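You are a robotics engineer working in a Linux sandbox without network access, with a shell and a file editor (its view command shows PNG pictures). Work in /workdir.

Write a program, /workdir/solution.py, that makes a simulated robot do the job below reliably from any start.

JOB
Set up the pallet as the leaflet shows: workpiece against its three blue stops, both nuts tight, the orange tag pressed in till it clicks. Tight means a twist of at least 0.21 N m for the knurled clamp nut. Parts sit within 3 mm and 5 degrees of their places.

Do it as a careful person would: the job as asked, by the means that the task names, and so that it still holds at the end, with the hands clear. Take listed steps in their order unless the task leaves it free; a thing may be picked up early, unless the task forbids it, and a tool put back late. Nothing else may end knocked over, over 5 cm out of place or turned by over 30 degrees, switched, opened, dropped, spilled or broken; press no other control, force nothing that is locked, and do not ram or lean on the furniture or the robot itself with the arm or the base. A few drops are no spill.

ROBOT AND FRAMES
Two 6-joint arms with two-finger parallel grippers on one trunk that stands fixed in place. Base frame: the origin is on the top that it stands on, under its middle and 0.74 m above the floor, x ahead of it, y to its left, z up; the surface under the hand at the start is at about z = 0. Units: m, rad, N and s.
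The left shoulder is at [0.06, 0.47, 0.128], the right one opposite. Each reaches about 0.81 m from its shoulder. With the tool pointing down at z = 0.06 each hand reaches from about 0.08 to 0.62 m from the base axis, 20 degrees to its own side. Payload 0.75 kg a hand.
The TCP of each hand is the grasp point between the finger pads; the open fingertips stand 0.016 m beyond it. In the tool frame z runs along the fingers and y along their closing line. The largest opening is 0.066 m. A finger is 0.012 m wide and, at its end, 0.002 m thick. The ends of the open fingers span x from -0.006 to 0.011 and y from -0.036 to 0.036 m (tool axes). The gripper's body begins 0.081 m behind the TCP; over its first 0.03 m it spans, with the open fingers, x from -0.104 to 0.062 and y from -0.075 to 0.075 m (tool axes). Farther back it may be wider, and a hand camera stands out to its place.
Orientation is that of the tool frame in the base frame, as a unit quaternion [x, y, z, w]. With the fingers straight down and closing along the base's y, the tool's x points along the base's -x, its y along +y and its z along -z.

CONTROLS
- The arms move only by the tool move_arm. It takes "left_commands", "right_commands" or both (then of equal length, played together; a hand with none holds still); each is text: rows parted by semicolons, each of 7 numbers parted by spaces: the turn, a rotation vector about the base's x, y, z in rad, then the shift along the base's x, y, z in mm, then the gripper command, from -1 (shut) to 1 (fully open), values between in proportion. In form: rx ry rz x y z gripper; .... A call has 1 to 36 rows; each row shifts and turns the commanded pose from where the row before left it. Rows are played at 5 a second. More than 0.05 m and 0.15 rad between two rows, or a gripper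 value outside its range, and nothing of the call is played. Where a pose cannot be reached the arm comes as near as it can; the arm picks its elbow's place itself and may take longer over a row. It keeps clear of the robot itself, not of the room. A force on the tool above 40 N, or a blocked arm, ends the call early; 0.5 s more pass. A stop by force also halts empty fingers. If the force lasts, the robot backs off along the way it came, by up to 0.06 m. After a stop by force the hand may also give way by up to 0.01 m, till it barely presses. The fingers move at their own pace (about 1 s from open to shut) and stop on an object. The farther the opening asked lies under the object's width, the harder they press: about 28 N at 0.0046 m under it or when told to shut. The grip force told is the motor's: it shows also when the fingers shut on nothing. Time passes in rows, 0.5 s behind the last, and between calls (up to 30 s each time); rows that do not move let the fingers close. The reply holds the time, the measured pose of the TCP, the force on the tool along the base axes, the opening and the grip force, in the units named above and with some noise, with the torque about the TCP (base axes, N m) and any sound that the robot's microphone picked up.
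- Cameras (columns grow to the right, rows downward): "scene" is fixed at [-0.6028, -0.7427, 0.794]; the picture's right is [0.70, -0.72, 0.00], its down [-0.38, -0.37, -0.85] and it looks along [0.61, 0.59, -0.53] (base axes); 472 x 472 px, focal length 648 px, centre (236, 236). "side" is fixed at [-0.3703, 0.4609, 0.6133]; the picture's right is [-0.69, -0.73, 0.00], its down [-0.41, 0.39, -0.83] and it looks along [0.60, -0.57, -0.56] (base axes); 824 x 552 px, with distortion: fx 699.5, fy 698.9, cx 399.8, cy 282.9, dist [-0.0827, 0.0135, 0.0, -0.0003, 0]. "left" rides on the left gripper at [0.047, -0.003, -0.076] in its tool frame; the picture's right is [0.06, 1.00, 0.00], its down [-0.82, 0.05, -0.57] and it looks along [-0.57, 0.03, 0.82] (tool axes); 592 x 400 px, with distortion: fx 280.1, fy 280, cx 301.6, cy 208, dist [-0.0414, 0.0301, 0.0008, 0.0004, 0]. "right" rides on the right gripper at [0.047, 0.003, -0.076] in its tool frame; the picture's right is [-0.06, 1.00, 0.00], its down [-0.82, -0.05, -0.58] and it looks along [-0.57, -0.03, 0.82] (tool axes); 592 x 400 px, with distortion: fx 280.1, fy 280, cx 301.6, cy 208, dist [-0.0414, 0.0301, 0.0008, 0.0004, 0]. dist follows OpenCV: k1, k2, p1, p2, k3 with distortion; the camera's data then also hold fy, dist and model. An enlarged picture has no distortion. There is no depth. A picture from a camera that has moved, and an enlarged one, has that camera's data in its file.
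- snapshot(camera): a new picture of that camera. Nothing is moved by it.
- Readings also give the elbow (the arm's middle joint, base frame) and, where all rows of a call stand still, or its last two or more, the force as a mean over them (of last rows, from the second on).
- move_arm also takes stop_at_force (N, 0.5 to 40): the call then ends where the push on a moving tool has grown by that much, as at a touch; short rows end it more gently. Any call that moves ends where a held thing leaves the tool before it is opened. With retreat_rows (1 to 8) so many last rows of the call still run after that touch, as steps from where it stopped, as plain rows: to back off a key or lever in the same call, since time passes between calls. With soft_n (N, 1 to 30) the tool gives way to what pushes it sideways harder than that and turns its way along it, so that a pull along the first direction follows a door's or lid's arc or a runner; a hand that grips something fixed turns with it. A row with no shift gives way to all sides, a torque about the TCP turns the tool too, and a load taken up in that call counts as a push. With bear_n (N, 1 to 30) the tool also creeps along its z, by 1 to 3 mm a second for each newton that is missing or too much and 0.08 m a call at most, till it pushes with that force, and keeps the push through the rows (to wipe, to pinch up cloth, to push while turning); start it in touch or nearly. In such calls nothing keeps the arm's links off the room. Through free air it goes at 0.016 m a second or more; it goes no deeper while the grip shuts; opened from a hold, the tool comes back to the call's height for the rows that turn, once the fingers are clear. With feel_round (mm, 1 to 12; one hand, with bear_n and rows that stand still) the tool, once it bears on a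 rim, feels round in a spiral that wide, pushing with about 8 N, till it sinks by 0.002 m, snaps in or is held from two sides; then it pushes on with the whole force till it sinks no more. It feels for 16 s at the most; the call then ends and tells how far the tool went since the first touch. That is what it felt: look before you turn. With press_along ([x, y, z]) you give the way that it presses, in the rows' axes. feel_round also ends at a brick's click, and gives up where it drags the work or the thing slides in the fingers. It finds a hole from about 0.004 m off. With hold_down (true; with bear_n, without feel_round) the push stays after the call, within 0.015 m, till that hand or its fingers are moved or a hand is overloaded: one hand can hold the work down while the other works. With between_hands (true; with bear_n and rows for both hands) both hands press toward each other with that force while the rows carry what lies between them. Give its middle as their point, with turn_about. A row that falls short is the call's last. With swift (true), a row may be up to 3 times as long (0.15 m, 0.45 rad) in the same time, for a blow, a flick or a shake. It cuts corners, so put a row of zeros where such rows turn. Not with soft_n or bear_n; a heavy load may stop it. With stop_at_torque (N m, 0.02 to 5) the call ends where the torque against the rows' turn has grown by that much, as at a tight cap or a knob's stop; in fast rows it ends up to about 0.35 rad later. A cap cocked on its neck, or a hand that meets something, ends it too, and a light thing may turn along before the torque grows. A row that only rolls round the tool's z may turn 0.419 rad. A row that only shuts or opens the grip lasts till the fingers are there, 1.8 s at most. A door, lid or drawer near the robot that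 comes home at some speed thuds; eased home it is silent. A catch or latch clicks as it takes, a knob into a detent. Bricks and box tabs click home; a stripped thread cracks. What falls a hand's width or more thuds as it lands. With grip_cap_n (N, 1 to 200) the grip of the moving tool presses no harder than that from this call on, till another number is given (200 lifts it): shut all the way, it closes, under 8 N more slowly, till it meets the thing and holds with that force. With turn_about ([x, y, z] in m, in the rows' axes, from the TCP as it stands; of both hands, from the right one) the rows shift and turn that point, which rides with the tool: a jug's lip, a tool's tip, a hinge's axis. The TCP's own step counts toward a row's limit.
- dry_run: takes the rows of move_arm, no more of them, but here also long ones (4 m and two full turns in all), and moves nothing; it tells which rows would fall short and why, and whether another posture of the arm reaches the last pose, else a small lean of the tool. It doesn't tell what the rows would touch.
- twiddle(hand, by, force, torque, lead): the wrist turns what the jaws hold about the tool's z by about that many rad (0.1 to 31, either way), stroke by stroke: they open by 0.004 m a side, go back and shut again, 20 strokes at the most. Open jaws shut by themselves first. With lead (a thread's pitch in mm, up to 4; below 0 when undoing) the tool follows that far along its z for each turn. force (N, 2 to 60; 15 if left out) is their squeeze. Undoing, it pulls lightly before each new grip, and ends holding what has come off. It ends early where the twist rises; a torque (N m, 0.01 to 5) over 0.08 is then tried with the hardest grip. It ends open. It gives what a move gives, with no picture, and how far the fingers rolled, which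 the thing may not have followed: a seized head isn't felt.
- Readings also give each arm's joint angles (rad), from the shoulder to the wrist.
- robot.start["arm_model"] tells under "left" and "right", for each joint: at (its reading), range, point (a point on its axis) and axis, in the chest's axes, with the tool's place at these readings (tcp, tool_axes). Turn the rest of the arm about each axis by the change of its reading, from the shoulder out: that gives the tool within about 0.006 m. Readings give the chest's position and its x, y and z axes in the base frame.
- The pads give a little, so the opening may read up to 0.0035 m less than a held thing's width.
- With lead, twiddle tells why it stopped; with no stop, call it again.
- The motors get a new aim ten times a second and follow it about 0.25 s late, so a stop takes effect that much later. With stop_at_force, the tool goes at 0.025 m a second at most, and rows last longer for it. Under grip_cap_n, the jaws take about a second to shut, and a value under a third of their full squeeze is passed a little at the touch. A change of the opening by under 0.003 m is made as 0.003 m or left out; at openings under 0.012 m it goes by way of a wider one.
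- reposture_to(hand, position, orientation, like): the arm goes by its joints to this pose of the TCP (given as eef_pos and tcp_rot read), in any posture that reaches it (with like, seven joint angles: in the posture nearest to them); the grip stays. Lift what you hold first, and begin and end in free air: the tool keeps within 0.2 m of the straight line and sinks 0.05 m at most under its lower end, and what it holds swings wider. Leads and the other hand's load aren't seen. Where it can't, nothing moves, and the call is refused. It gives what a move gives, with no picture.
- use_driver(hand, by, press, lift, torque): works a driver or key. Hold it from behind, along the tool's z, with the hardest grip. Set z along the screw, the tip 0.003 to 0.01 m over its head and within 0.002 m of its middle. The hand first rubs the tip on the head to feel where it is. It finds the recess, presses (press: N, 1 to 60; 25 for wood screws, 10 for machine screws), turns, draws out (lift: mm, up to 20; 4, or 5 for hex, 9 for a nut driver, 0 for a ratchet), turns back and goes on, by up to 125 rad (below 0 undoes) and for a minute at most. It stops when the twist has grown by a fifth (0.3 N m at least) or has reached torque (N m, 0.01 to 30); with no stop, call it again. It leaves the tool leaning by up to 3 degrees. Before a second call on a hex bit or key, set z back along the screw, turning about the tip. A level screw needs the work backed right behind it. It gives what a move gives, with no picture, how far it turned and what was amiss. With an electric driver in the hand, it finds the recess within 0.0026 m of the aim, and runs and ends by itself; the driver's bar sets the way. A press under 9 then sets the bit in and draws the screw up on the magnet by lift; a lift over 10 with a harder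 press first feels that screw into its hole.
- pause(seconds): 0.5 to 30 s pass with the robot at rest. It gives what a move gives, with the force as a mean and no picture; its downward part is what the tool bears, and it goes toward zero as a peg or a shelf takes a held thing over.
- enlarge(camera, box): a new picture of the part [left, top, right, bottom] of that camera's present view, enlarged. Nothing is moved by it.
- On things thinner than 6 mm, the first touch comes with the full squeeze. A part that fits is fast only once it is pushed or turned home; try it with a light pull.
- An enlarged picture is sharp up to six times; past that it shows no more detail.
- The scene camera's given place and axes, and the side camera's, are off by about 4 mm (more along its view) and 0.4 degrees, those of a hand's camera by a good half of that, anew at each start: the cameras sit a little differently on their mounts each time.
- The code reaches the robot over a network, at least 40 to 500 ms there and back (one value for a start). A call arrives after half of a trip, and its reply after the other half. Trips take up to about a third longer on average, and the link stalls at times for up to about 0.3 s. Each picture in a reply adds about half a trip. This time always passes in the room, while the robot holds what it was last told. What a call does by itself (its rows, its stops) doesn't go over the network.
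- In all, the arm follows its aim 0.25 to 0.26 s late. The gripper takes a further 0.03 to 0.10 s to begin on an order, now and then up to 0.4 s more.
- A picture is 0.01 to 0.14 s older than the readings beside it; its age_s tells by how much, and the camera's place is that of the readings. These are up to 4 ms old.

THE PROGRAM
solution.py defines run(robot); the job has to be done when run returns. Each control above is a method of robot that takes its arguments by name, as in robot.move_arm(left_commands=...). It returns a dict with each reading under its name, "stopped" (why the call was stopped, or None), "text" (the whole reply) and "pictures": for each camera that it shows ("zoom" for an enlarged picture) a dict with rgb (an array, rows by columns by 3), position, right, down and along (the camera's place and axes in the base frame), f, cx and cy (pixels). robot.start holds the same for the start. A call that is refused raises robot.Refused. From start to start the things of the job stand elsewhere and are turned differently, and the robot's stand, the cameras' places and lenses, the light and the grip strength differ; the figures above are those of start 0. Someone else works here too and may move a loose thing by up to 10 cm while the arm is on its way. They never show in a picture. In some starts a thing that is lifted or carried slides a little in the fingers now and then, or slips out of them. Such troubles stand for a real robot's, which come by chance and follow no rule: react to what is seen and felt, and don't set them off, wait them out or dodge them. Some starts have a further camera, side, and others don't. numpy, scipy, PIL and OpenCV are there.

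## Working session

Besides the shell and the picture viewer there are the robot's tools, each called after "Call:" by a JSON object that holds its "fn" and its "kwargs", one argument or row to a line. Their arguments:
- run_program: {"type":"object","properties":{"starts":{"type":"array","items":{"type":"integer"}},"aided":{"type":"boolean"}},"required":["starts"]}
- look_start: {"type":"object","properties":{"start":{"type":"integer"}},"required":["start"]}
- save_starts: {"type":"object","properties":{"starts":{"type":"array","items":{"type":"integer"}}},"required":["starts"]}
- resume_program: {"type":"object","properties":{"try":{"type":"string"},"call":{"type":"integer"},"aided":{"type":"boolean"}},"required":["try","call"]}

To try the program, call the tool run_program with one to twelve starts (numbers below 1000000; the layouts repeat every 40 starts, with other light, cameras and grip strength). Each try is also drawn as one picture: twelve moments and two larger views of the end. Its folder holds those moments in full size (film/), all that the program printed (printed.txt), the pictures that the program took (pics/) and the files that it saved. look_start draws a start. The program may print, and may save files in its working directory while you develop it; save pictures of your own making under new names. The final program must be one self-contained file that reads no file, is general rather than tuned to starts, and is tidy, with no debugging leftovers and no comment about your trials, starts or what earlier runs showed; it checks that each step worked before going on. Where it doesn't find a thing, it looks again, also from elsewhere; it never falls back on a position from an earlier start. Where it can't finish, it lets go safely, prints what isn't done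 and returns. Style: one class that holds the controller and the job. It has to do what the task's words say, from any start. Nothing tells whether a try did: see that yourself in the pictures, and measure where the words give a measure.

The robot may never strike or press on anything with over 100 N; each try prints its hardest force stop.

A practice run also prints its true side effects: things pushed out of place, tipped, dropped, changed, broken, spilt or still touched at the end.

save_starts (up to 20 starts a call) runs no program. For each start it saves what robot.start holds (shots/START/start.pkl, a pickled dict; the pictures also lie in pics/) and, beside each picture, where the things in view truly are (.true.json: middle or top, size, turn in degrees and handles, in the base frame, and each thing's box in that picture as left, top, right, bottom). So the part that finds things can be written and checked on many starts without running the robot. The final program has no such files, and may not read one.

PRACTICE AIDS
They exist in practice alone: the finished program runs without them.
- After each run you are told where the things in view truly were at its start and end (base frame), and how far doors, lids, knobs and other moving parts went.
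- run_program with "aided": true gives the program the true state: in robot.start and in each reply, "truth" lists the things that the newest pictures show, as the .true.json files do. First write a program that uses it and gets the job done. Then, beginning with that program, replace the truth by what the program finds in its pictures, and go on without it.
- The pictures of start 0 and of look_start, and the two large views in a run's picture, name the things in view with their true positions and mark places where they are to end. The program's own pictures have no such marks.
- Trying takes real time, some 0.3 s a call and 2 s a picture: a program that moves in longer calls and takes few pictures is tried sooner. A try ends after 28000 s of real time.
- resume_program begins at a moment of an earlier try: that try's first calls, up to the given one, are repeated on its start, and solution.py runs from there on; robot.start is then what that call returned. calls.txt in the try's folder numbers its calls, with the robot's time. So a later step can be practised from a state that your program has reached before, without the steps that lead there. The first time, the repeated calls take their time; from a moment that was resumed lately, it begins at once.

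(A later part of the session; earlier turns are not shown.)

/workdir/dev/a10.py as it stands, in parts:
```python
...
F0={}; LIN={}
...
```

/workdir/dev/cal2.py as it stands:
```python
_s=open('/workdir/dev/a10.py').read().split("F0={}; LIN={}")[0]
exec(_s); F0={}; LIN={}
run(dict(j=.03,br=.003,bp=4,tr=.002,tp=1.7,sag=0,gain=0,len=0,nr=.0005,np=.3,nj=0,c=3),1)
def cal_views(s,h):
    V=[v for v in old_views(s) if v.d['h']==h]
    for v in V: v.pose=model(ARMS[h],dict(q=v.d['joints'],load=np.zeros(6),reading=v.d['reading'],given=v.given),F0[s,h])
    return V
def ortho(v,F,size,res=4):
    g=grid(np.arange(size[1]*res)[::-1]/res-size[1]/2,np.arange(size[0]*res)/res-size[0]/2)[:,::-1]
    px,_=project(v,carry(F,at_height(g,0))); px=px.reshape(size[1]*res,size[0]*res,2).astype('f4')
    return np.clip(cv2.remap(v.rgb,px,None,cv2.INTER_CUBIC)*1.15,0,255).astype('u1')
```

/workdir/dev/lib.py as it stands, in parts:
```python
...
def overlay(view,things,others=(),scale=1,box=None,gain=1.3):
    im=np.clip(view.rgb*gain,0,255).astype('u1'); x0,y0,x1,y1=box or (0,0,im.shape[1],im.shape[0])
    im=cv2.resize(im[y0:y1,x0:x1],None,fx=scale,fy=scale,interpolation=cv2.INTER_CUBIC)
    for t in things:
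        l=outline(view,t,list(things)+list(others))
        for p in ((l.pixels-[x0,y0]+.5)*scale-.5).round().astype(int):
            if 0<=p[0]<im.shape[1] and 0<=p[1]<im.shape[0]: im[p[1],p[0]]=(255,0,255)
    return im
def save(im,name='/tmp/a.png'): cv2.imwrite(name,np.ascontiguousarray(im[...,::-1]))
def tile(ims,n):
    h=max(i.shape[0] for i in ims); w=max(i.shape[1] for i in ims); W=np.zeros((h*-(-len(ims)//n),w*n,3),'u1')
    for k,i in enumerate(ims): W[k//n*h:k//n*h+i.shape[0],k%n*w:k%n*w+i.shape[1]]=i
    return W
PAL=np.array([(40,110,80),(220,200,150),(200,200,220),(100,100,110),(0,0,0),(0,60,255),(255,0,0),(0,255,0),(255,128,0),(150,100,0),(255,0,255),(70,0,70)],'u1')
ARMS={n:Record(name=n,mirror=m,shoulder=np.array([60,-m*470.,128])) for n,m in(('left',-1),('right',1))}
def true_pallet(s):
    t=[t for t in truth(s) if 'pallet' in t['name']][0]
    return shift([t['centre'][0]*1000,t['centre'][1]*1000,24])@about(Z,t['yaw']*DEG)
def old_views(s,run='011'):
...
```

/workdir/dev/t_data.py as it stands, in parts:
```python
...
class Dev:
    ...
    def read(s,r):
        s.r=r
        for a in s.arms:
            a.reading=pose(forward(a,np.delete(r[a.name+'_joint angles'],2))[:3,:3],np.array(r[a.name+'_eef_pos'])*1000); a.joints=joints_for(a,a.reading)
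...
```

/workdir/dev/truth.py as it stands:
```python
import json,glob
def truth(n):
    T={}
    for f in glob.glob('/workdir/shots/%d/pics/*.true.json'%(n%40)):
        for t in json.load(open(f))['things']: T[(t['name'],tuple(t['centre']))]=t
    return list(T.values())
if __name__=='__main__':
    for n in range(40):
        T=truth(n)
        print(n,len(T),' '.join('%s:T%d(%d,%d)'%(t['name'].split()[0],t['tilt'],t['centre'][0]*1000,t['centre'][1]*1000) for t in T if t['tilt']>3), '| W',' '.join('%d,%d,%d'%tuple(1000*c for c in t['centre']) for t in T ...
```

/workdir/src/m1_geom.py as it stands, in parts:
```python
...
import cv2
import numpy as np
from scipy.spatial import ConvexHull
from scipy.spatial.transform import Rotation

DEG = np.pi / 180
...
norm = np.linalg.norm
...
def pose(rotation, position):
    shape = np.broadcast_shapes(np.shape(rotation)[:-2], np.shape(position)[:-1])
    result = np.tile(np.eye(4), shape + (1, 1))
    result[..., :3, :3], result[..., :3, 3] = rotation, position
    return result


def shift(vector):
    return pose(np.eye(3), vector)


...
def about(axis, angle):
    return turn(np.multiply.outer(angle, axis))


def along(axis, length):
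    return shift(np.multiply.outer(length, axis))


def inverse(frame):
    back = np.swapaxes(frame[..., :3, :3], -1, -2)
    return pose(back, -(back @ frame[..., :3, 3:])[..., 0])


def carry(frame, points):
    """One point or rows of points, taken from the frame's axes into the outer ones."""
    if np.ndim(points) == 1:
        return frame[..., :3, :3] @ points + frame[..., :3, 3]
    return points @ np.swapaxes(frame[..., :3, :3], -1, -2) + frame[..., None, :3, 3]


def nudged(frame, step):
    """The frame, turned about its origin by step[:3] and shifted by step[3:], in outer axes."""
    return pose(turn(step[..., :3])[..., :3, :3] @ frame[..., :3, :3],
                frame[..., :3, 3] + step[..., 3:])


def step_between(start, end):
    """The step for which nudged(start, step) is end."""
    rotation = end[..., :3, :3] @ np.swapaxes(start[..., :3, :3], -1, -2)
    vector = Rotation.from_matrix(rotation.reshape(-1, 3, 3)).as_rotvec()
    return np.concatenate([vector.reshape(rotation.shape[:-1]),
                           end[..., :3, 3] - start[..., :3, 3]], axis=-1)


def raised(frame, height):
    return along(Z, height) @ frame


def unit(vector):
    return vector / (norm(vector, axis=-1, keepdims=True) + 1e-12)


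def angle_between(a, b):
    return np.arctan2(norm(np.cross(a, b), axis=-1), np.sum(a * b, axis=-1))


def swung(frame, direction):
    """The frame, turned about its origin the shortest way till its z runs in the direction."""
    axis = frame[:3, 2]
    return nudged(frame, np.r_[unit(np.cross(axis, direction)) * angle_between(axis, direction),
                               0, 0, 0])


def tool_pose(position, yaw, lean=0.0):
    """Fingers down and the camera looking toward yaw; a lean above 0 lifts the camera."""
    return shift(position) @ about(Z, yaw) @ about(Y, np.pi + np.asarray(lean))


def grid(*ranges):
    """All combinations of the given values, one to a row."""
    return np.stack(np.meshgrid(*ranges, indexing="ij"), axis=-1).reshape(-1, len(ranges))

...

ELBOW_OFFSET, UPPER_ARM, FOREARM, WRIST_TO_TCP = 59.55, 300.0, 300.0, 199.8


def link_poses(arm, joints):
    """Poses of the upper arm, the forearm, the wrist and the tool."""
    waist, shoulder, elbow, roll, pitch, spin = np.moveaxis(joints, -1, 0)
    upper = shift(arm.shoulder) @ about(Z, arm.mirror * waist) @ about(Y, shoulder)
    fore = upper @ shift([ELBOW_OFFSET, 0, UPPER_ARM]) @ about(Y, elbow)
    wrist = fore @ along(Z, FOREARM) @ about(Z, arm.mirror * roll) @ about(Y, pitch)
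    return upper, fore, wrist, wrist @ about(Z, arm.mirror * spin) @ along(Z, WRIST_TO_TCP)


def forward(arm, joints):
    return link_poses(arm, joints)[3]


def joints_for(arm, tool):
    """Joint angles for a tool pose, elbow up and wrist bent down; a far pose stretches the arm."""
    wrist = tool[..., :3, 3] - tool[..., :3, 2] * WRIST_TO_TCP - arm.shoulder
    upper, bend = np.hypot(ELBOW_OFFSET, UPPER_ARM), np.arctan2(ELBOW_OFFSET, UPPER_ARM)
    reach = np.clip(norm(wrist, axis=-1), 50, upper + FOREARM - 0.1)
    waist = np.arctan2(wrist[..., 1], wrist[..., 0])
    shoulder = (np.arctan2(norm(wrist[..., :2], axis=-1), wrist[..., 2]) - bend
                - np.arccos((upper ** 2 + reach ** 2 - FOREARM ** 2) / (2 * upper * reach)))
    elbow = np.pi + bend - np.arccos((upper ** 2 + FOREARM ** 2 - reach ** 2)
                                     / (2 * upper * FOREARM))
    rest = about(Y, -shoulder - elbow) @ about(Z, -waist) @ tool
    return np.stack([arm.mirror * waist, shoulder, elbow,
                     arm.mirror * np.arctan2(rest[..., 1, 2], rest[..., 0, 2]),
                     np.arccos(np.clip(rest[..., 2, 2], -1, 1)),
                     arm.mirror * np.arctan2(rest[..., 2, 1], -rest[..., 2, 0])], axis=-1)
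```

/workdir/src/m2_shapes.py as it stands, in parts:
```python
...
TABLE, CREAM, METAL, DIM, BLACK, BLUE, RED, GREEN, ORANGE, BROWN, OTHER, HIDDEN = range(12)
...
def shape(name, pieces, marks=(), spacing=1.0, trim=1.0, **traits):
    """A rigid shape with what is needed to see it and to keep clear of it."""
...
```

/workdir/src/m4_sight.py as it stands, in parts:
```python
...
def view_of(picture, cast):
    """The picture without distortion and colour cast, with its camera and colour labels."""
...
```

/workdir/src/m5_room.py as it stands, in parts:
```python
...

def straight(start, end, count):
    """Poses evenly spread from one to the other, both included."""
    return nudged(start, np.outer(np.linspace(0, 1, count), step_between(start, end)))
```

View /tmp/a.png

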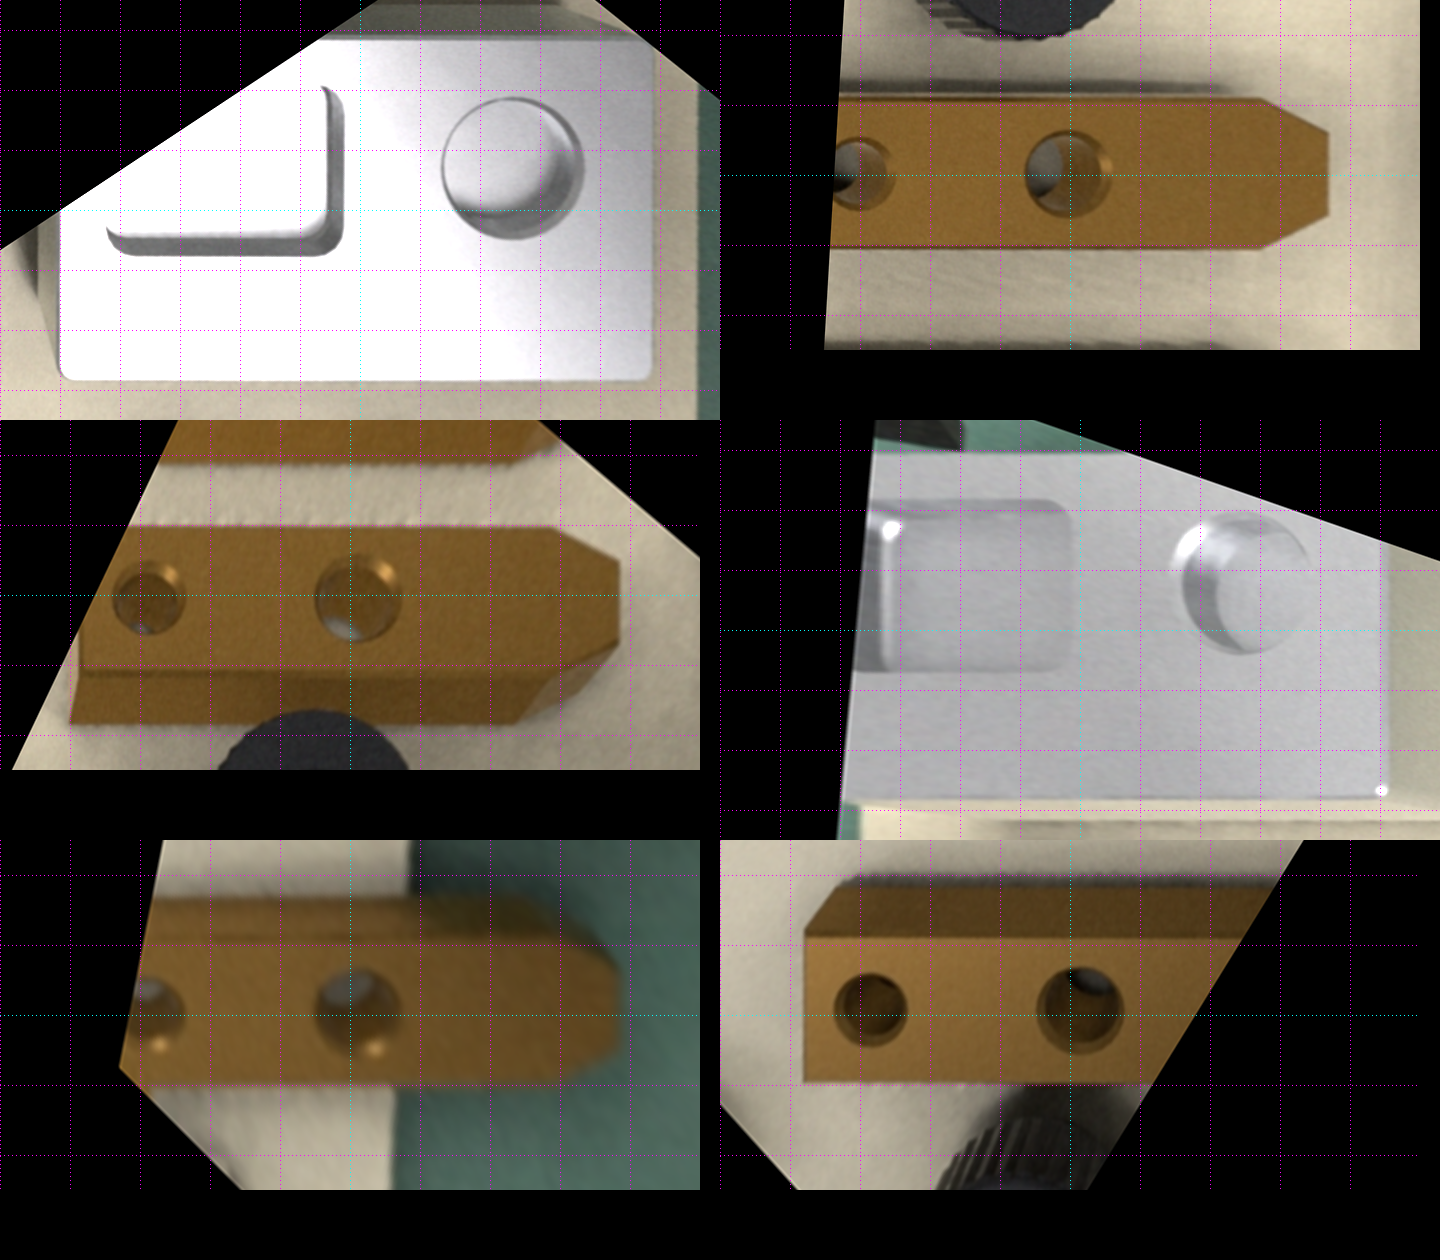

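```bash
cd /workdir && rm -f /tmp/a.png; python3 - <<'E'
exec(open('/workdir/dev/cal2.py').read())
def ruled(im,size,res,st=20):
    im=im.copy()
    for x in range(-200,201,st):
        u=int((x+size[0]/2)*res); w=int((size[1]/2-x)*res)
        if 0<=u<im.shape[1]: im[::4,u]=(255,0,255) if x else (0,255,255)
        if 0<=w<im.shape[0]: im[w,::4]=(255,0,255) if x else (0,255,255)
    return im
ims=[]
for s in (5,8,23):
    V=[v for v in cal_views(s,'right') if v.d['tag']=='tray']
    W=[t for t in truth(s) if 'washer' in t['name']]; a,b=sorted([np.array(t['centre'])*1000 for t in W],key=lambda c:c[1])
    print(s,a,b,[t['yaw'] for t in W])
    yaw=np.arctan2(*(b-a)[1::-1])-np.pi/2; F=shift(np.r_[(a+b)[:2]/2,13])@about(Z,yaw)@along(X,90)
    size=(300,220); O=[]
    for v in V:
        o=ortho(v,F,size,2).astype(float); l=Record(**{**vars(v),'rgb':(v.labels!=HIDDEN).astype('f4')*200}); o[ortho(l,F,size,2)<200]=np.nan; O.append(o)
    ims.append(ruled(np.nan_to_num(np.nanmedian(O,0)).astype('u1'),size,2))
    print(F[:3,3],yaw/DEG)
for s,k in ((8,2),(8,3),(23,1)):
    V=[v for v in cal_views(s,'right') if v.d['tag']=='tray']; ims.append(overlay(V[k],[]))
save(tile(ims,3))
E
```

```text
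LOO rms [0.16 0.15 0.13 0.81 0.55 1.05] ll -1475.7804892682882
5 [  20. -312.   23.] [  23. -208.   23.] [-92.0, -92.0]
[ 111.46 -262.6    13.  ] -1.6523046776513086
8 [  98. -303.   23.] [ 109. -200.   23.] [-96.0, -96.0]
[ 192.99 -261.06   13.  ] -6.095861544595816
23 [  43. -308.   23.] [  56. -205.   23.] [-97.0, -97.0]
[ 138.79 -267.77   13.  ] -7.1934700552955375<stdin>:18: RuntimeWarning: All-NaN slice encountered
```

View /tmp/a.png

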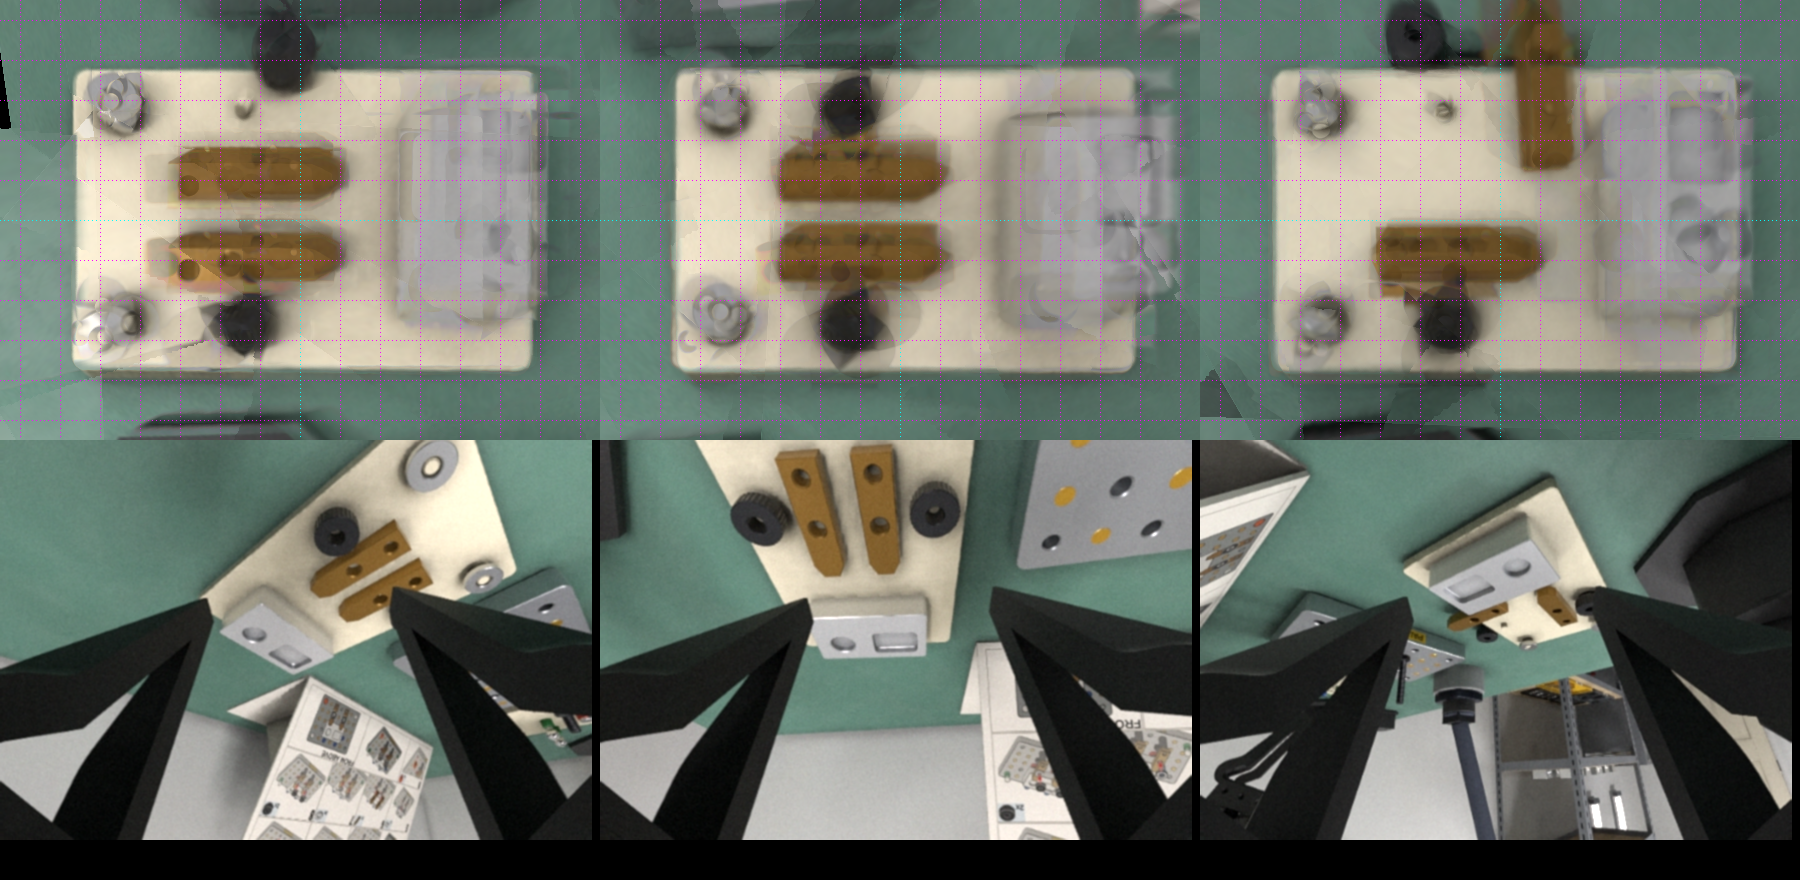

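```bash
cd /workdir && python3 - <<'E'
exec(open('/workdir/dev/cal2.py').read())
for s in (5,8,23):
    L=[d for k,d in pickle.load(open('runs/011_start%d/log.pkl'%s,'rb')) if k=='move']
    for h,a in ARMS.items():
        M=[d for d in L if d['h']==h]; f=F0[s,h]
        true=lambda q: nudged(np.eye(4),f[6:12])@forward(a,q+f[:6])
        r0=forward(a,M[0]['q0']); t0=true(M[0]['q0']); A=[];B=[];C=[]
        for d in M:
            cmd=forward(a,d['q1']+d['off']); st=step_between(r0,cmd)
            A.append(step_between(forward(a,d['q1']),cmd)); B.append(step_between(true(d['q1']),nudged(t0,st)))
            C.append(d['off'])
        A,B,C=map(np.array,(A,B,C)); k=[1e3]*3+[1]*3
        print(s,h,len(M),'reading sd',(A.std(0)*k).round(1),'true sd',(B.std(0)*k).round(1),'mean',(B.mean(0)*k).round(1),'joint sd',(C.std(0)*1e3).round(1))
E
sed -n 1,30p dev/t_ik.py; head -c 1500 runs/013_start9/calls.txt
```

```text
LOO rms [0.16 0.15 0.13 0.81 0.55 1.05] ll -1475.7804892682882
5 left 26 reading sd [22.  17.1  8.8  2.2  1.9  4.6] true sd [79.5 67.5 32.   3.9  3.9  6.9] mean [-49.2  87.2  38.1  -0.7   1.9  -0.5] joint sd [11.6 25.5 34.5 15.5 24.6 14.9]
5 right 34 reading sd [17.2 18.1  5.7  1.8  1.7  2.2] true sd [79.4 65.1 19.3  4.7  6.3  5.2] mean [ 39.3   9.4 -42.1  -2.4  -0.9  -1.2] joint sd [19.7 15.6 12.4 15.2 10.9 18.9]
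8 left 22 reading sd [23.7 18.4 10.4  2.4  1.9  5.5] true sd [17.5 15.4  9.2  2.4  2.   5.3] mean [-25.3  -8.4  -0.6  -0.4  -1.5  -0.1] joint sd [10.5 27.6 30.9 14.5 23.  15.7]
8 right 36 reading sd [18.8 14.2  8.3  2.   1.7  3.1] true sd [35.6 32.4 14.8  3.7  2.2  3.4] mean [ 25.8   0.3 -22.9   0.8   0.1  -0.4] joint sd [13.  15.6 12.7 13.6 11.7 12.9]
23 left 14 reading sd [20.2 18.3  8.7  1.8  2.2  3.7] true sd [25.9 25.6  8.2  2.3  2.3  3.5] mean [-23.7   6.    3.6  -0.5  -2.8  -2.9] joint sd [13.  23.  31.9 19.9 21.  17.5]
23 right 35 reading sd [163.4 172.1 390.3  17.4  13.9  48.3] true sd [194.9 197.4 383.2  19.7  14.1  47.1] mean [  24.5   26.3 -570.4  -28.6    6.8  -60.1] joint sd [1192.7  272.8  144.   290.   219.2 2759. ]

import pickle
def run(robot):
    r=robot.start; log=[]; A={}
    def meas(a): return pose(forward(a,np.delete(r[a.name+'_joint angles'],2))[:3,:3],np.array(r[a.name+'_eef_pos'])*1000)
    for n,m in(('left',-1),('right',1)):
        a=A[n]=Record(name=n,mirror=m,shoulder=np.array([60,-m*470.,128])); a.cmd=meas(a)
    def play(C,tag):
        nonlocal r
        kw={}
        for n,Ts in C.items():
            a=A[n]; rows=[]
            for T in Ts: rows.append(' '.join('%.6f'%v for v in np.r_[step_between(a.cmd,T),1])); a.cmd=T
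            kw[n+'_commands']=';'.join(rows)
        r=robot.move_arm(**kw)
        for n in C: log.append(dict(h=n,tag=tag,cmd=A[n].cmd,meas=meas(A[n]),q=np.delete(r[n+'_joint angles'],2),t=r['clock']))
    for k,P in enumerate(({'left':tool_pose([200,150,130],-60*DEG),'right':tool_pose([170,-100,130],60*DEG)},{'left':tool_pose([190,0,130],-90*DEG,-10*DEG),'right':tool_pose([170,-270,130],0*DEG)})):
        for n in ('right','left'): play({n:straight(A[n].cmd,P[n],14)[1:]},'big')
        q={n:joints_for(A[n],P[n]) for n in A}
        for step,cnt in((.003,14),(-.003,18),(.002,24),(-.006,8),(.006,8)):
            for i in range(cnt):
                C={}
                for n in A:
                    q[n]=q[n]+step*np.array([.7,1,-1,.7,.7,0]); T=forward(A[n],q[n]); C[n]=[T@about(Z,.028),T]
                play(C,k)
    pickle.dump(log,open('log.pkl','wb'))
1 3.3 s move_arm
2 6.5 s move_arm
3 7.6 s move_arm
4 8.7 s move_arm
5 9.8 s move_arm
6 11.1 s move_arm
7 12.1 s move_arm
8 13.2 s move_arm
9 14.2 s move_arm
10 15.3 s move_arm
11 16.4 s move_arm
12 17.4 s move_arm
13 18.5 s move_arm
14 19.5 s move_arm
15 20.6 s move_arm
16 21.6 s move_arm
17 22.7 s move_arm
18 23.7 s move_arm
19 24.8 s move_arm
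20 25.8 s move_arm
21 27.0 s move_arm
22 28.1 s move_arm
23 29.1 s move_arm
24 30.2 s move_arm
25 31.2 s move_arm
26 32.3 s move_arm
27 33.4 s move_arm
28 34.4 s move_arm
29 35.5 s move_arm
30 36.5 s move_arm
31 37.7 s move_arm
32 38.8 s move_arm
33 39.8 s move_arm
34 40.9 s move_arm
35 41.9 s move_arm
36 43.0 s move_arm
37 44.0 s move_arm
38 45.2 s move_arm
39 46.2 s move_arm
40 47.3 s move_arm
41 48.4 s move_arm
42 49.5 s move_arm
43 50.7 s move_arm
44 51.9 s move_arm
45 53.2 s move_arm
46 54.3 s move_arm
47 55.3 s move_arm
48 56.4 s move_arm
49 57.4 s move_arm
50 58.5 s move_arm
51 59.5 s move_arm
52 60.8 s move_arm
53 61.9 s move_arm
54 62.9 s move_arm
55 64.1 s move_arm
56 65.1 s move_arm
57 66.2 s move_arm
58 67.2 s move_arm
59 68.3 s move_arm
60 69.3 s move_arm
61 70.4 s move_arm
62 71.5 s move_arm
63 72.5 s move_arm
64 73.5 s move_arm
65 74.6 s move_arm
66 75.7 s move_arm
67 76.7 s move_arm
68 77.8 s move_arm
69 78.8 s move_arm
70 79.9 s move_arm
71 81.0 s move_arm
72 82.1 s move_arm
73 83.2 s move_arm
74 84.2 s move_arm
75 87.5 s move_arm
76 90.8 s move_arm
77 91.8 s move_arm
78 92.9 s move_arm
79 93.9 s move_arm
80 95.1 s mov
```

```bash
cd /workdir && python3 - <<'E'
exec(open('/workdir/dev/lib.py').read())
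for s in (5,8,23):
    L=[d for k,d in pickle.load(open('runs/011_start%d/log.pkl'%s,'rb')) if k=='move']
    for h,a in ARMS.items():
        M=[d for d in L if d['h']==h][:22]; r0=forward(a,M[0]['q0'])
        rows=[];ys=[]
        for d in M:
            cmd=forward(a,d['q1']+d['off']); T=forward(a,d['q1']); e=step_between(T,cmd)[:3]
            rows.append(np.c_[np.eye(3),T[:3,:3]]); ys.append(e)
        A=np.vstack(rows); y=np.concatenate(ys); x=np.linalg.lstsq(A,y,rcond=None)[0]
        print(s,h,'base',(x[:3]*1e3).round(),'tool',(x[3:]*1e3).round(),'res',((y-A@x).reshape(-1,3).std(0)*1e3).round(1),'start tilt',(step_between(tool_pose([0,0,0],0),r0)[:3]*1e3).round())
        if s==5:
            for d,e in zip(M,ys):
                if d['tag']=='big': print('   q',d['q1'].round(2),'off',(d['off']*1e3).round(),'way',d['way'],'e',(e*1e3).round())
E
```

```text
5 left base [-21.  -5. -17.] tool [-26.  21. -15.] res [8.4 4.5 8.5] start tilt [21. 20.  5.]
   q [ 1.48  0.15  1.66 -0.18  1.61  2.6 ] off [ -9.  -2.  23.  21. -34.  -6.] way [ 1.  1.  1.  1. -1.  1.] e [-14.  22.   3.]
   q [ 2.08 -0.25  2.16 -0.42  1.37  1.97] off [ -4.   2.  13.   9. -23.  -8.] way [ 1. -1.  1. -1. -1. -1.] e [ 3. 13. -9.]
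   q [ 1.09  0.13  1.69  0.11  1.58 -2.74] off [-10.  -8.  16.  10. -47. -13.] way [-1.  1. -1.  1.  1. -1.] e [-41.  -9.   5.]
   q [ 1.05  0.7   0.8   0.11  2.06 -2.88] off [-10. -33.  53.  12. -63. -13.] way [-1.  1. -1.  1.  1. -1.] e [-46.  -7.   4.]
   q [ 1.51  0.67  0.71 -0.16  1.63 -2.31] off [  6. -73.  86.  -2. -89.  16.] way [ 1. -1. -1. -1. -1.  1.] e [-78.  -6.  -4.]
   q [ 1.43  0.24  1.49 -0.22  1.2  -2.26] off [ -5. -46.  59.  -9. -76.  18.] way [-1. -1.  1. -1. -1.  1.] e [-64. -11.   4.]
   q [ 0.96  0.83  0.5   0.5   1.87 -1.59] off [ -4. -72. 129. -12. -96. -36.] way [-1.  1. -1.  1.  1.  1.] e [-36. -25.  20.]
   q [ 1.08 -0.15  2.17  0.62  0.78 -1.24] off [ 24. -10.  19. -18. -48.  25.] way [ 1. -1.  1.  1. -1.  1.] e [-10. -26.  14.]
   q [ 1.04  0.18  1.63  0.39  1.03 -0.95] off [  8.  -1.   0. -24. -32.  20.] way [-1.  1. -1. -1.  1.  1.] e [-11. -29.  16.]
   q [ 1.32  0.43  0.98 -0.07  1.79 -0.79] off [ 16. -17.  27. -24. -38.  11.] way [ 1.  1. -1. -1.  1.  1.] e [-23. -31.  -4.]
5 right base [15. -5.  9.] tool [16. 25.  9.] res [7.3 5.6 4.9] start tilt [-8. 18.  6.]
   q [ 0.67 -0.5   2.    0.01  1.65 -0.73] off [ 21. -11.  20. -17. -17.   9.] way [ 1. -1.  1. -1. -1. -1.] e [ -9. -16.  11.]
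   q [ 0.72  0.09  1.79  0.15  1.66 -2.73] off [  6. -11.  13.   2. -40. -10.] way [ 1.  1. -1.  1. -1. -1.] e [ 28. -26.   8.]
   q [ 0.24 -1.    2.53  0.32  1.48 -1.24] off [ 36. -12.  21. -20. -34.  39.] way [-1. -1.  1.  1. -1.  1.] e [-10. -15. -12.]
   q [ 1.37 -0.65  2.42 -0.1   1.07  0.35] off [ 10.  21.  -8.  -7. -10.  15.] way [ 1.  1. -1. -1. -1.  1.] e [-2. -2. -2.]
   q [ 2.26 -1.11  2.64 -0.49  1.47  1.3 ] off [-26.  10.  13.   9. -25.  -6.] way [ 1. -1.  1. -1.  1.  1.] e [-9.  4. -8.]
   q [ 2.36 -0.37  2.29 -0.33  1.55  2.36] off [-11.   3.   2.  14. -27.   0.] way [ 1.  1. -1.  1.  1.  1.] e [ 3. 27. -8.]
   q [ 1.24 -0.16  2.02 -0.05  1.5   2.88] off [-13.  -6.  26.  14. -40.  -4.] way [-1.  1.  1.  1. -1.  1.] e [ 23.   7. -12.]
8 left base [-22.  -7. -13.] tool [-27.  20.  -8.] res [10.2  6.3  8.2] start tilt [18. 16.  3.]
8 right base [14. -9. -5.] tool [11. 20. -4.] res [6.4 4.7 5.9] start tilt [-10.  12.   2.]
23 left base [-18.  -4.   9.] tool [-15.  22.   8.] res [8.5 4.6 8.4] start tilt [12. 12. -9.]
23 right base [ 60. -29. 246.] tool [209.  -1. 627.] res [ 80.2  93.1 373.9] start tilt [-14.  14.   7.]
```

```bash
cd /workdir && cat > dev/a11.py <<'E'
exec(open('/workdir/dev/lib.py').read())
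from scipy.optimize import least_squares
def loads(a,q):
    up,fo,wr,to=link_poses(a,q); out=[]
    ax=[Z+0*up[...,:3,1],up[...,:3,1],fo[...,:3,1],fo[...,:3,2]*a.mirror,wr[...,:3,1],to[...,:3,2]*a.mirror]; og=[up,up,fo,wr,wr,wr]
    for com,last in ((carry(up,np.array([20,0,220.])),1),(carry(fo,np.array([0,0,170.])),2),(carry(to,np.array([0,0,-120.])),5),(carry(to,np.array([-100,0,-120.])),5)):
        out.append(np.stack([np.sum(np.cross(com-o[...,:3,3],-Z)*x,-1)*(j<=last) for j,(x,o) in enumerate(zip(ax,og))],-1)/300)
    return np.stack(out,-1)
for s in (5,8,23):
    L=[d for k,d in pickle.load(open('runs/011_start%d/log.pkl'%s,'rb')) if k=='move']
    for h,a in ARMS.items():
        M=[d for d in L if d['h']==h]
        if (s,h)==(23,'right'): continue
        r0=forward(a,M[0]['q0']); M=[d for d in M if d['tag']=='big']
        q=np.array([d['q1'] for d in M]); cmd=forward(a,q+[d['off'] for d in M]); way=np.array([d['way'] for d in M]); ld=loads(a,q)
        E=inverse(r0)@tool_pose(r0[:3,3],0)
        def res(x):
            off=joints_for(a,shift(x[:3])@cmd@E)-q
            r=off-way*x[3:9]*1e-3; r[:,1]-=ld[:,1,2]*x[9]*1e-3; r[:,2]-=ld[:,2,2]*x[10]*1e-3; r[:,3:5]-=ld[:,3:5,2]*x[11:13]*1e-3
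            return r*1e3
        x=least_squares(lambda x:np.r_[res(x).ravel(),x*.03],np.zeros(13)).x
        print(s,h,len(M),'dp',x[:3].round(1),'w',x[3:9].round(1),'sag',x[9:].round(1),'res',np.sqrt((res(x)**2).mean(0)).round(1),'mean',res(x).mean(0).round(1),'start',r0[:3,3].round(1))
E
python3 dev/a11.py
```

```text
5 left 14 dp [0.5 1.  9.4] w [ 5.9 11.4 11.3 -1.1  2.2 -0.4] sag [ -13.6   -4.5 -121.7  -22.5] res [ 3.4  5.9 10.   3.5  9.   6.7] mean [-1.1  0.1  0.   0.8 -1.6 -4.3] start [332.6 118.2 215.2]
5 right 16 dp [1.2 0.4 7.1] w [4.  5.3 8.5 1.3 1.  3.6] sag [ -7.3 -10.2 -39.9 -20.4] res [3.7 2.5 1.7 2.1 2.3 4.4] mean [-3.   0.3 -0.   0.1 -0.1  2.4] start [ 378.6 -279.3  217.2]
8 left 10 dp [ 0.7  2.1 11.7] w [ 6.9 13.1  5.3  1.8 -0.4  5.8] sag [-18.1  -0.4 -37.5 -20.5] res [3.7 3.7 5.2 2.1 4.7 7.6] mean [-1.7  0.2  0.   2.  -0.9 -6.9] start [338.4  97.2 215.2]
8 right 18 dp [-0.4  0.1  6.3] w [5.2 5.5 7.4 1.8 1.4 2.2] sag [ -8.8  -9.9 -45.4 -42.6] res [4.7 4.8 5.4 3.9 5.1 4.1] mean [-1.3  0.2 -0.1  0.4 -0.9 -0.9] start [ 291.5 -201.   291.5]
23 left 8 dp [2.1 0.8 8. ] w [ 3.9  7.4 10.   2.2  6.8  1.9] sag [-8.1 -6.3  5.   7.7] res [7.  3.2 3.9 6.6 4.5 6.4] mean [-5.7 -0.1 -0.1  1.3 -1.6  2.7] start [335.2 109.9 220.7]
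```

```bash
cd /workdir
python3 - <<'E'
import re
s=open('src/m1_geom.py').read()
a=s.index('ELBOW_OFFSET, UPPER_ARM')
s=s[:a]+'''ELBOW_OFFSET, UPPER_ARM, FOREARM, WRIST_TO_TCP = 59.55, 300.0, 300.0, 199.8
FAULT_SPREAD = np.repeat([0.015, 0.05, 0.003, 3.5, 0.002, 1.7], 3)


def linkage(mirror, faults=np.zeros(18)):
    """An arm whose six joints, base and camera mount are off by the faults."""
    return Record(mirror=mirror, offsets=faults[..., :6],
                  base=nudged(shift([60, -470 * mirror, 128]), faults[..., 6:12]),
                  mount=nudged(np.eye(4), faults[..., 12:18]))


def link_poses(links, joints):
    """Poses of the upper arm, the forearm, the wrist and the tool."""
    waist, shoulder, elbow, roll, pitch, spin = np.moveaxis(joints + links.offsets, -1, 0)
    upper = links.base @ about(Z, links.mirror * waist) @ about(Y, shoulder)
    fore = upper @ shift([ELBOW_OFFSET, 0, UPPER_ARM]) @ about(Y, elbow)
    wrist = fore @ along(Z, FOREARM) @ about(Z, links.mirror * roll) @ about(Y, pitch)
    return upper, fore, wrist, wrist @ about(Z, links.mirror * spin) @ along(Z, WRIST_TO_TCP)


def forward(links, joints):
    return link_poses(links, joints)[3]


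def joints_for(links, tool):
    """Joint angles for a tool pose, elbow up and wrist bent down; a far pose stretches the arm."""
    tool = inverse(links.base) @ tool
    wrist = tool[..., :3, 3] - tool[..., :3, 2] * WRIST_TO_TCP
    upper, bend = np.hypot(ELBOW_OFFSET, UPPER_ARM), np.arctan2(ELBOW_OFFSET, UPPER_ARM)
    reach = np.clip(norm(wrist, axis=-1), 50, upper + FOREARM - 0.1)
    waist = np.arctan2(wrist[..., 1], wrist[..., 0])
    shoulder = (np.arctan2(norm(wrist[..., :2], axis=-1), wrist[..., 2]) - bend
                - np.arccos((upper ** 2 + reach ** 2 - FOREARM ** 2) / (2 * upper * reach)))
    elbow = np.pi + bend - np.arccos((upper ** 2 + FOREARM ** 2 - reach ** 2)
                                     / (2 * upper * FOREARM))
    rest = about(Y, -shoulder - elbow) @ about(Z, -waist) @ tool
    return np.stack([links.mirror * waist, shoulder, elbow,
                     links.mirror * np.arctan2(rest[..., 1, 2], rest[..., 0, 2]),
                     np.arccos(np.clip(rest[..., 2, 2], -1, 1)),
                     links.mirror * np.arctan2(rest[..., 2, 1], -rest[..., 2, 0])],
                    axis=-1) - links.offsets


def calibrated(arm, sightings, loose):
    """The arm's linkage as the sightings of the pallet show it and, if the pallet's place is
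    still loose, the move that takes the pallet to where it truly is."""
    joints, cameras, weights = map(np.array, zip(*sightings))
    spread = np.r_[FAULT_SPREAD, np.array([0, 0, 0.1, 30, 30, 0]) * loose]

    def misses(values):
        links = linkage(arm.links.mirror, values[:18] * spread[:18])
        errors = step_between(forward(links, joints) @ links.mount @ arm.lens,
                              nudged(np.eye(4), values[18:] * spread[18:]) @ cameras)
        return np.r_[np.einsum("kij,kj->ki", weights, errors).ravel(), values]

    values = least_squares(misses, np.zeros(24), loss="soft_l1", f_scale=2.5).x * spread
    return linkage(arm.links.mirror, values[:18]), nudged(np.eye(4), values[18:])
'''
s=s.replace("import numpy as np\n","import numpy as np\nfrom scipy.optimize import least_squares\n")
s=s.replace('''def swung(frame, direction):
    """The frame, turned about its origin the shortest way till its z runs in the direction."""
    axis = frame[:3, 2]
    return nudged(frame, np.r_[unit(np.cross(axis, direction)) * angle_between(axis, direction),
                               0, 0, 0])
''','''def swung(frame, direction):
    """The frame, turned about its origin the shortest way till its z runs in the direction."""
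    axis = frame[:3, 2]
    return nudged(frame, np.r_[unit(np.cross(axis, direction)) * angle_between(axis, direction),
                               0, 0, 0])


def levelled(frame, height):
    return raised(swung(frame, Z), height - frame[2, 3])


def straight(start, end, count):
    """Poses evenly spread from one to the other, both included."""
    return nudged(start, np.outer(np.linspace(0, 1, count), step_between(start, end)))
''')
open('src/m1_geom.py','w').write(s)
s=open('src/m5_room.py').read()
s=s[:s.index('def straight')].rstrip()+'\n'
open('src/m5_room.py','w').write(s)
s=open('dev/lib.py').read()
s=s.replace("ARMS={n:Record(name=n,mirror=m,shoulder=np.array([60,-m*470.,128])) for n,m in(('left',-1),('right',1))}","ARMS={n:linkage(m) for n,m in(('left',-1),('right',1))}")
open('dev/lib.py','w').write(s)
E
python3 - <<'E'
exec(open('/workdir/dev/lib.py').read())
E=[];M=[]
for n in range(40):
    r=pickle.load(open('shots/%d/start.pkl'%n,'rb'))
    for h,a in ARMS.items():
        T=forward(a,np.delete(r[h+'_joint angles'],2)); E.append(T[:3,3]-np.array(r[h+'_eef_pos'])*1000)
        Q=pose(Rotation.from_quat(r[h+'_tcp_rot']).as_matrix(),np.array(r[h+'_eef_pos'])*1000)
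        c=view_of(r['pictures'][h],np.ones(3)); m=inverse(pose(T[:3,:3],Q[:3,3]))@c.pose
        if h=='left': M.append(np.r_[Rotation.from_matrix(m[:3,:3]).as_rotvec()*1e3,m[:3,3],c.focal,c.centre])
print(np.mean(E,0),np.std(E,0),np.abs(E).max(0)); print(np.mean(M,0),np.std(M,0)); print(list(r.keys()))
print({k:v for k,v in r['pictures']['left'].items() if k!='rgb'})
V=old_views(8)
print(step_between(V[0].given,V[1].given),V[1].d['box'],V[1].focal,V[1].centre,V[0].focal,V[0].centre)
print(step_between(V[0].d['reading'],V[0].given@inverse(inverse(V[2].d['reading'])@V[2].given))*[1e3,1e3,1e3,1,1,1])
E
```

```text
[-0.08  0.12 -0.01] [0.26 0.21 0.3 ] [0.75 0.64 0.77]
[-490.6  -461.67 1459.06   47.07   -2.82  -75.5   280.1   301.1   207.5 ] [1.2  1.4  1.25 0.48 0.51 0.18 0.   0.   0.  ]
['stopped', 'text', 'clock', 'left_eef_pos', 'left_tcp_rot', 'left_ft_force', 'left_ft_torque', 'left_finger_gap', 'left_grip_force', 'left_joint angles', 'left_elbow', 'right_eef_pos', 'right_tcp_rot', 'right_ft_force', 'right_ft_torque', 'right_finger_gap', 'right_grip_force', 'right_joint angles', 'right_elbow', 'chest position', 'chest axes', 'pictures', 'arm_model']
{'position': array([0.3 , 0.06, 0.29]), 'right': array([-0.06,  1.  ,  0.02]), 'down': array([0.83, 0.04, 0.56]), 'along': array([ 0.56,  0.05, -0.83]), 'f': 280.1, 'cx': 301.6, 'cy': 208.0, 'fy': 280.0, 'dist': array([-0.04,  0.03,  0.  ,  0.  ,  0.  ]), 'model': 'radial', 'age_s': 0.035}
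[-0.  0.  0.  0.  0.  0.] [200, 30, 400, 165] 810.8 [300.4 523.1] 280.1 [301.1 207.5]
[ 2.62  1.9  -0.05 -0.59 -0.73  0.25]
```

```bash
cd /workdir && python3 - <<'E'
exec(open('/workdir/dev/lib.py').read())
for s in (5,8):
    V=old_views(s)
    for h in ARMS:
        for tag in ('tray','pallet'):
            M=np.array([inverse(v.d['reading'])@v.given for v in V if v.d['h']==h and v.d['tag']==tag]); e=step_between(M[0],M)*[1e3,1e3,1e3,1,1,1]
            print(s,h,tag,e.std(0).round(2),M[:,:3,3].mean(0))
    r=pickle.load(open('shots/%d/start.pkl'%s,'rb'))
    for h,a in ARMS.items():
        T=forward(a,np.delete(r[h+'_joint angles'],2)); c=view_of(r['pictures'][h],np.ones(3)); print((inverse(pose(T[:3,:3],np.array(r[h+'_eef_pos'])*1000))@c.pose)[:3,3])
print(r['text']); print(repr(r['left_eef_pos']),r['left_joint angles'],r['left_tcp_rot'],[float(x) for x in r['pictures']['left']['position']],[float(x) for x in r['pictures']['left']['right']])
E
```

```text
5 left tray [1.59 0.77 1.31 0.33 0.24 0.06] [ 46.92  -2.42 -75.55]
5 left pallet [1.56 1.64 0.59 0.51 0.32 0.11] [ 47.11  -3.1  -75.63]
5 right tray [1.37 1.54 1.38 0.79 0.48 0.2 ] [ 47.01   3.09 -74.77]
5 right pallet [0.75 0.74 0.84 0.27 0.39 0.16] [ 46.68   2.59 -74.62]
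[ 47.73  -2.85 -75.55]
[ 46.81   3.76 -75.11]
8 left tray [1.18 1.51 0.55 0.48 0.33 0.29] [ 47.34  -2.99 -75.71]
8 left pallet [1.4  1.22 0.82 0.46 0.24 0.25] [ 47.24  -2.49 -75.35]
8 right tray [1.15 1.07 0.97 0.98 0.58 0.46] [ 47.82   2.6  -74.84]
8 right pallet [1.79 1.41 0.78 0.93 0.71 0.38] [ 47.6    3.25 -74.92]
[ 46.99  -3.61 -75.81]
[ 47.66   1.84 -74.68]
clock: 0.0
left_eef_pos: [0.3384, 0.0971, 0.2153]
left_tcp_rot: [-0.001, 1.0, 0.01, -0.008]
left_ft_force: [0.6, -0.1, -0.6]
left_ft_torque: [0.03, 0.0, 0.02]
left_finger_gap: 0.066
left_grip_force: 0.1
left_joint angles: [0.929, 0.403, 0.0, 1.052, 0.002, 1.712, 0.932]
left_elbow: [0.1631, 0.3321, 0.3812]
right_eef_pos: [0.2915, -0.201, 0.2915]
right_tcp_rot: [-0.001, 1.0, -0.005, -0.006]
right_ft_force: [-0.5, 0.4, -0.7]
right_ft_torque: [0.0, -0.02, 0.03]
right_finger_gap: 0.066
right_grip_force: 0.1
right_joint angles: [0.859, 0.019, 0.0, 1.335, 0.002, 1.803, 0.857]
right_elbow: [0.1018, -0.421, 0.427]
chest position: [0.0001, 0.0001, 0.1282]
chest axes: [[1.0, -0.0004, 0.0], [0.0004, 1.0, 0.0], [0.0, 0.0, 1.0]]
[0.3384, 0.0971, 0.2153] [0.929, 0.403, 0.0, 1.052, 0.002, 1.712, 0.932] [-0.001, 1.0, 0.01, -0.008] [0.2927, 0.0919, 0.2918] [-0.0644, 0.9977, 0.0203]
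```

```bash
cd /workdir && python3 - <<'E'
exec(open('/workdir/dev/lib.py').read())
L=pickle.load(open('runs/013_start9/log.pkl','rb')); q=np.array([d['q'] for d in L])
for j in range(6): print(j,round(abs(np.mean(np.exp(2j*np.pi*q[:,j]/(2*np.pi/4096)))),2),end='; ')
D=pickle.load(open('dev/cal.pkl','rb')); G={}
for d in D: G.setdefault((d['s'],d['h']),[]).append(d)
LENS={h:nudged(np.eye(4),step_between(np.eye(4),np.array([inverse(d['reading'])@d['given'] for d in D if d['h']==h])).mean(0)) for h in ARMS}
print(); 
for h in ARMS: print(h,[round(float(v),4) for v in step_between(np.eye(4),LENS[h])])
for mode in ('reply','picture'):
    res=[]
    for (s,h),g in G.items():
        arm=Record(links=ARMS[h],lens=LENS[h]); S=[]
        for d in g:
            q=d['q'] if mode=='reply' else joints_for(ARMS[h],d['given']@inverse(LENS[h]))
            C=3*np.linalg.inv(d['I'])+np.diag([.0005**2]*3+[.3**2]*3)
            S.append((q,d['cam'],np.linalg.cholesky(np.linalg.inv(C)).T))
        for i in range(len(S)):
            t=time.time(); l,_=calibrated(arm,S[:i]+S[i+1:],False); t=time.time()-t
            e=step_between(forward(l,S[i][0])@l.mount@arm.lens,S[i][1]); e[3:]+=np.cross(e[:3],g[i]['reading'][:3,3]-g[i]['given'][:3,3]); res.append(e)
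        if mode=='picture': print(s,h,len(g),'loose',step_between(true_pallet(s),calibrated(arm,S,True)[1]@true_pallet(s))*[1e3,1e3,1e3,1,1,1],round(t,2))
    print(mode,np.sqrt((np.array(res)**2).mean(0))*[1/DEG,1/DEG,1/DEG,1,1,1],np.median(abs(np.array(res)),0)*[1/DEG,1/DEG,1/DEG,1,1,1])
E
```

```text
0 0.08; 1 0.06; 2 0.08; 3 0.06; 4 0.06; 5 0.13; 
left [-0.4908, -0.4621, 1.4583, 47.245, -2.8251, -75.4792]
right [-0.4698, -0.4988, 1.5747, 47.1514, 3.1709, -74.7587]
reply [0.19 0.16 0.13 0.82 0.65 1.03] [0.1  0.11 0.04 0.32 0.43 0.33]
5 left 11 loose [ 0.    0.   25.9  10.73  6.3   0.  ] 0.12
5 right 7 loose [  0.     0.   -19.98   5.99  -3.6    0.  ] 0.12
8 left 7 loose [ 0.    0.    0.04  0.39 -1.6  -0.  ] 0.08
8 right 13 loose [ 0.    0.   -9.41  0.41 -3.1   0.  ] 0.11
23 left 6 loose [ 0.    0.   -2.95 -3.89 -0.72  0.  ] 0.11
23 right 9 loose [  0.     0.     7.6  -11.76   3.6   -0.  ] 0.11
picture [0.16 0.15 0.13 0.8  0.54 1.05] [0.07 0.1  0.06 0.43 0.31 0.36]
```

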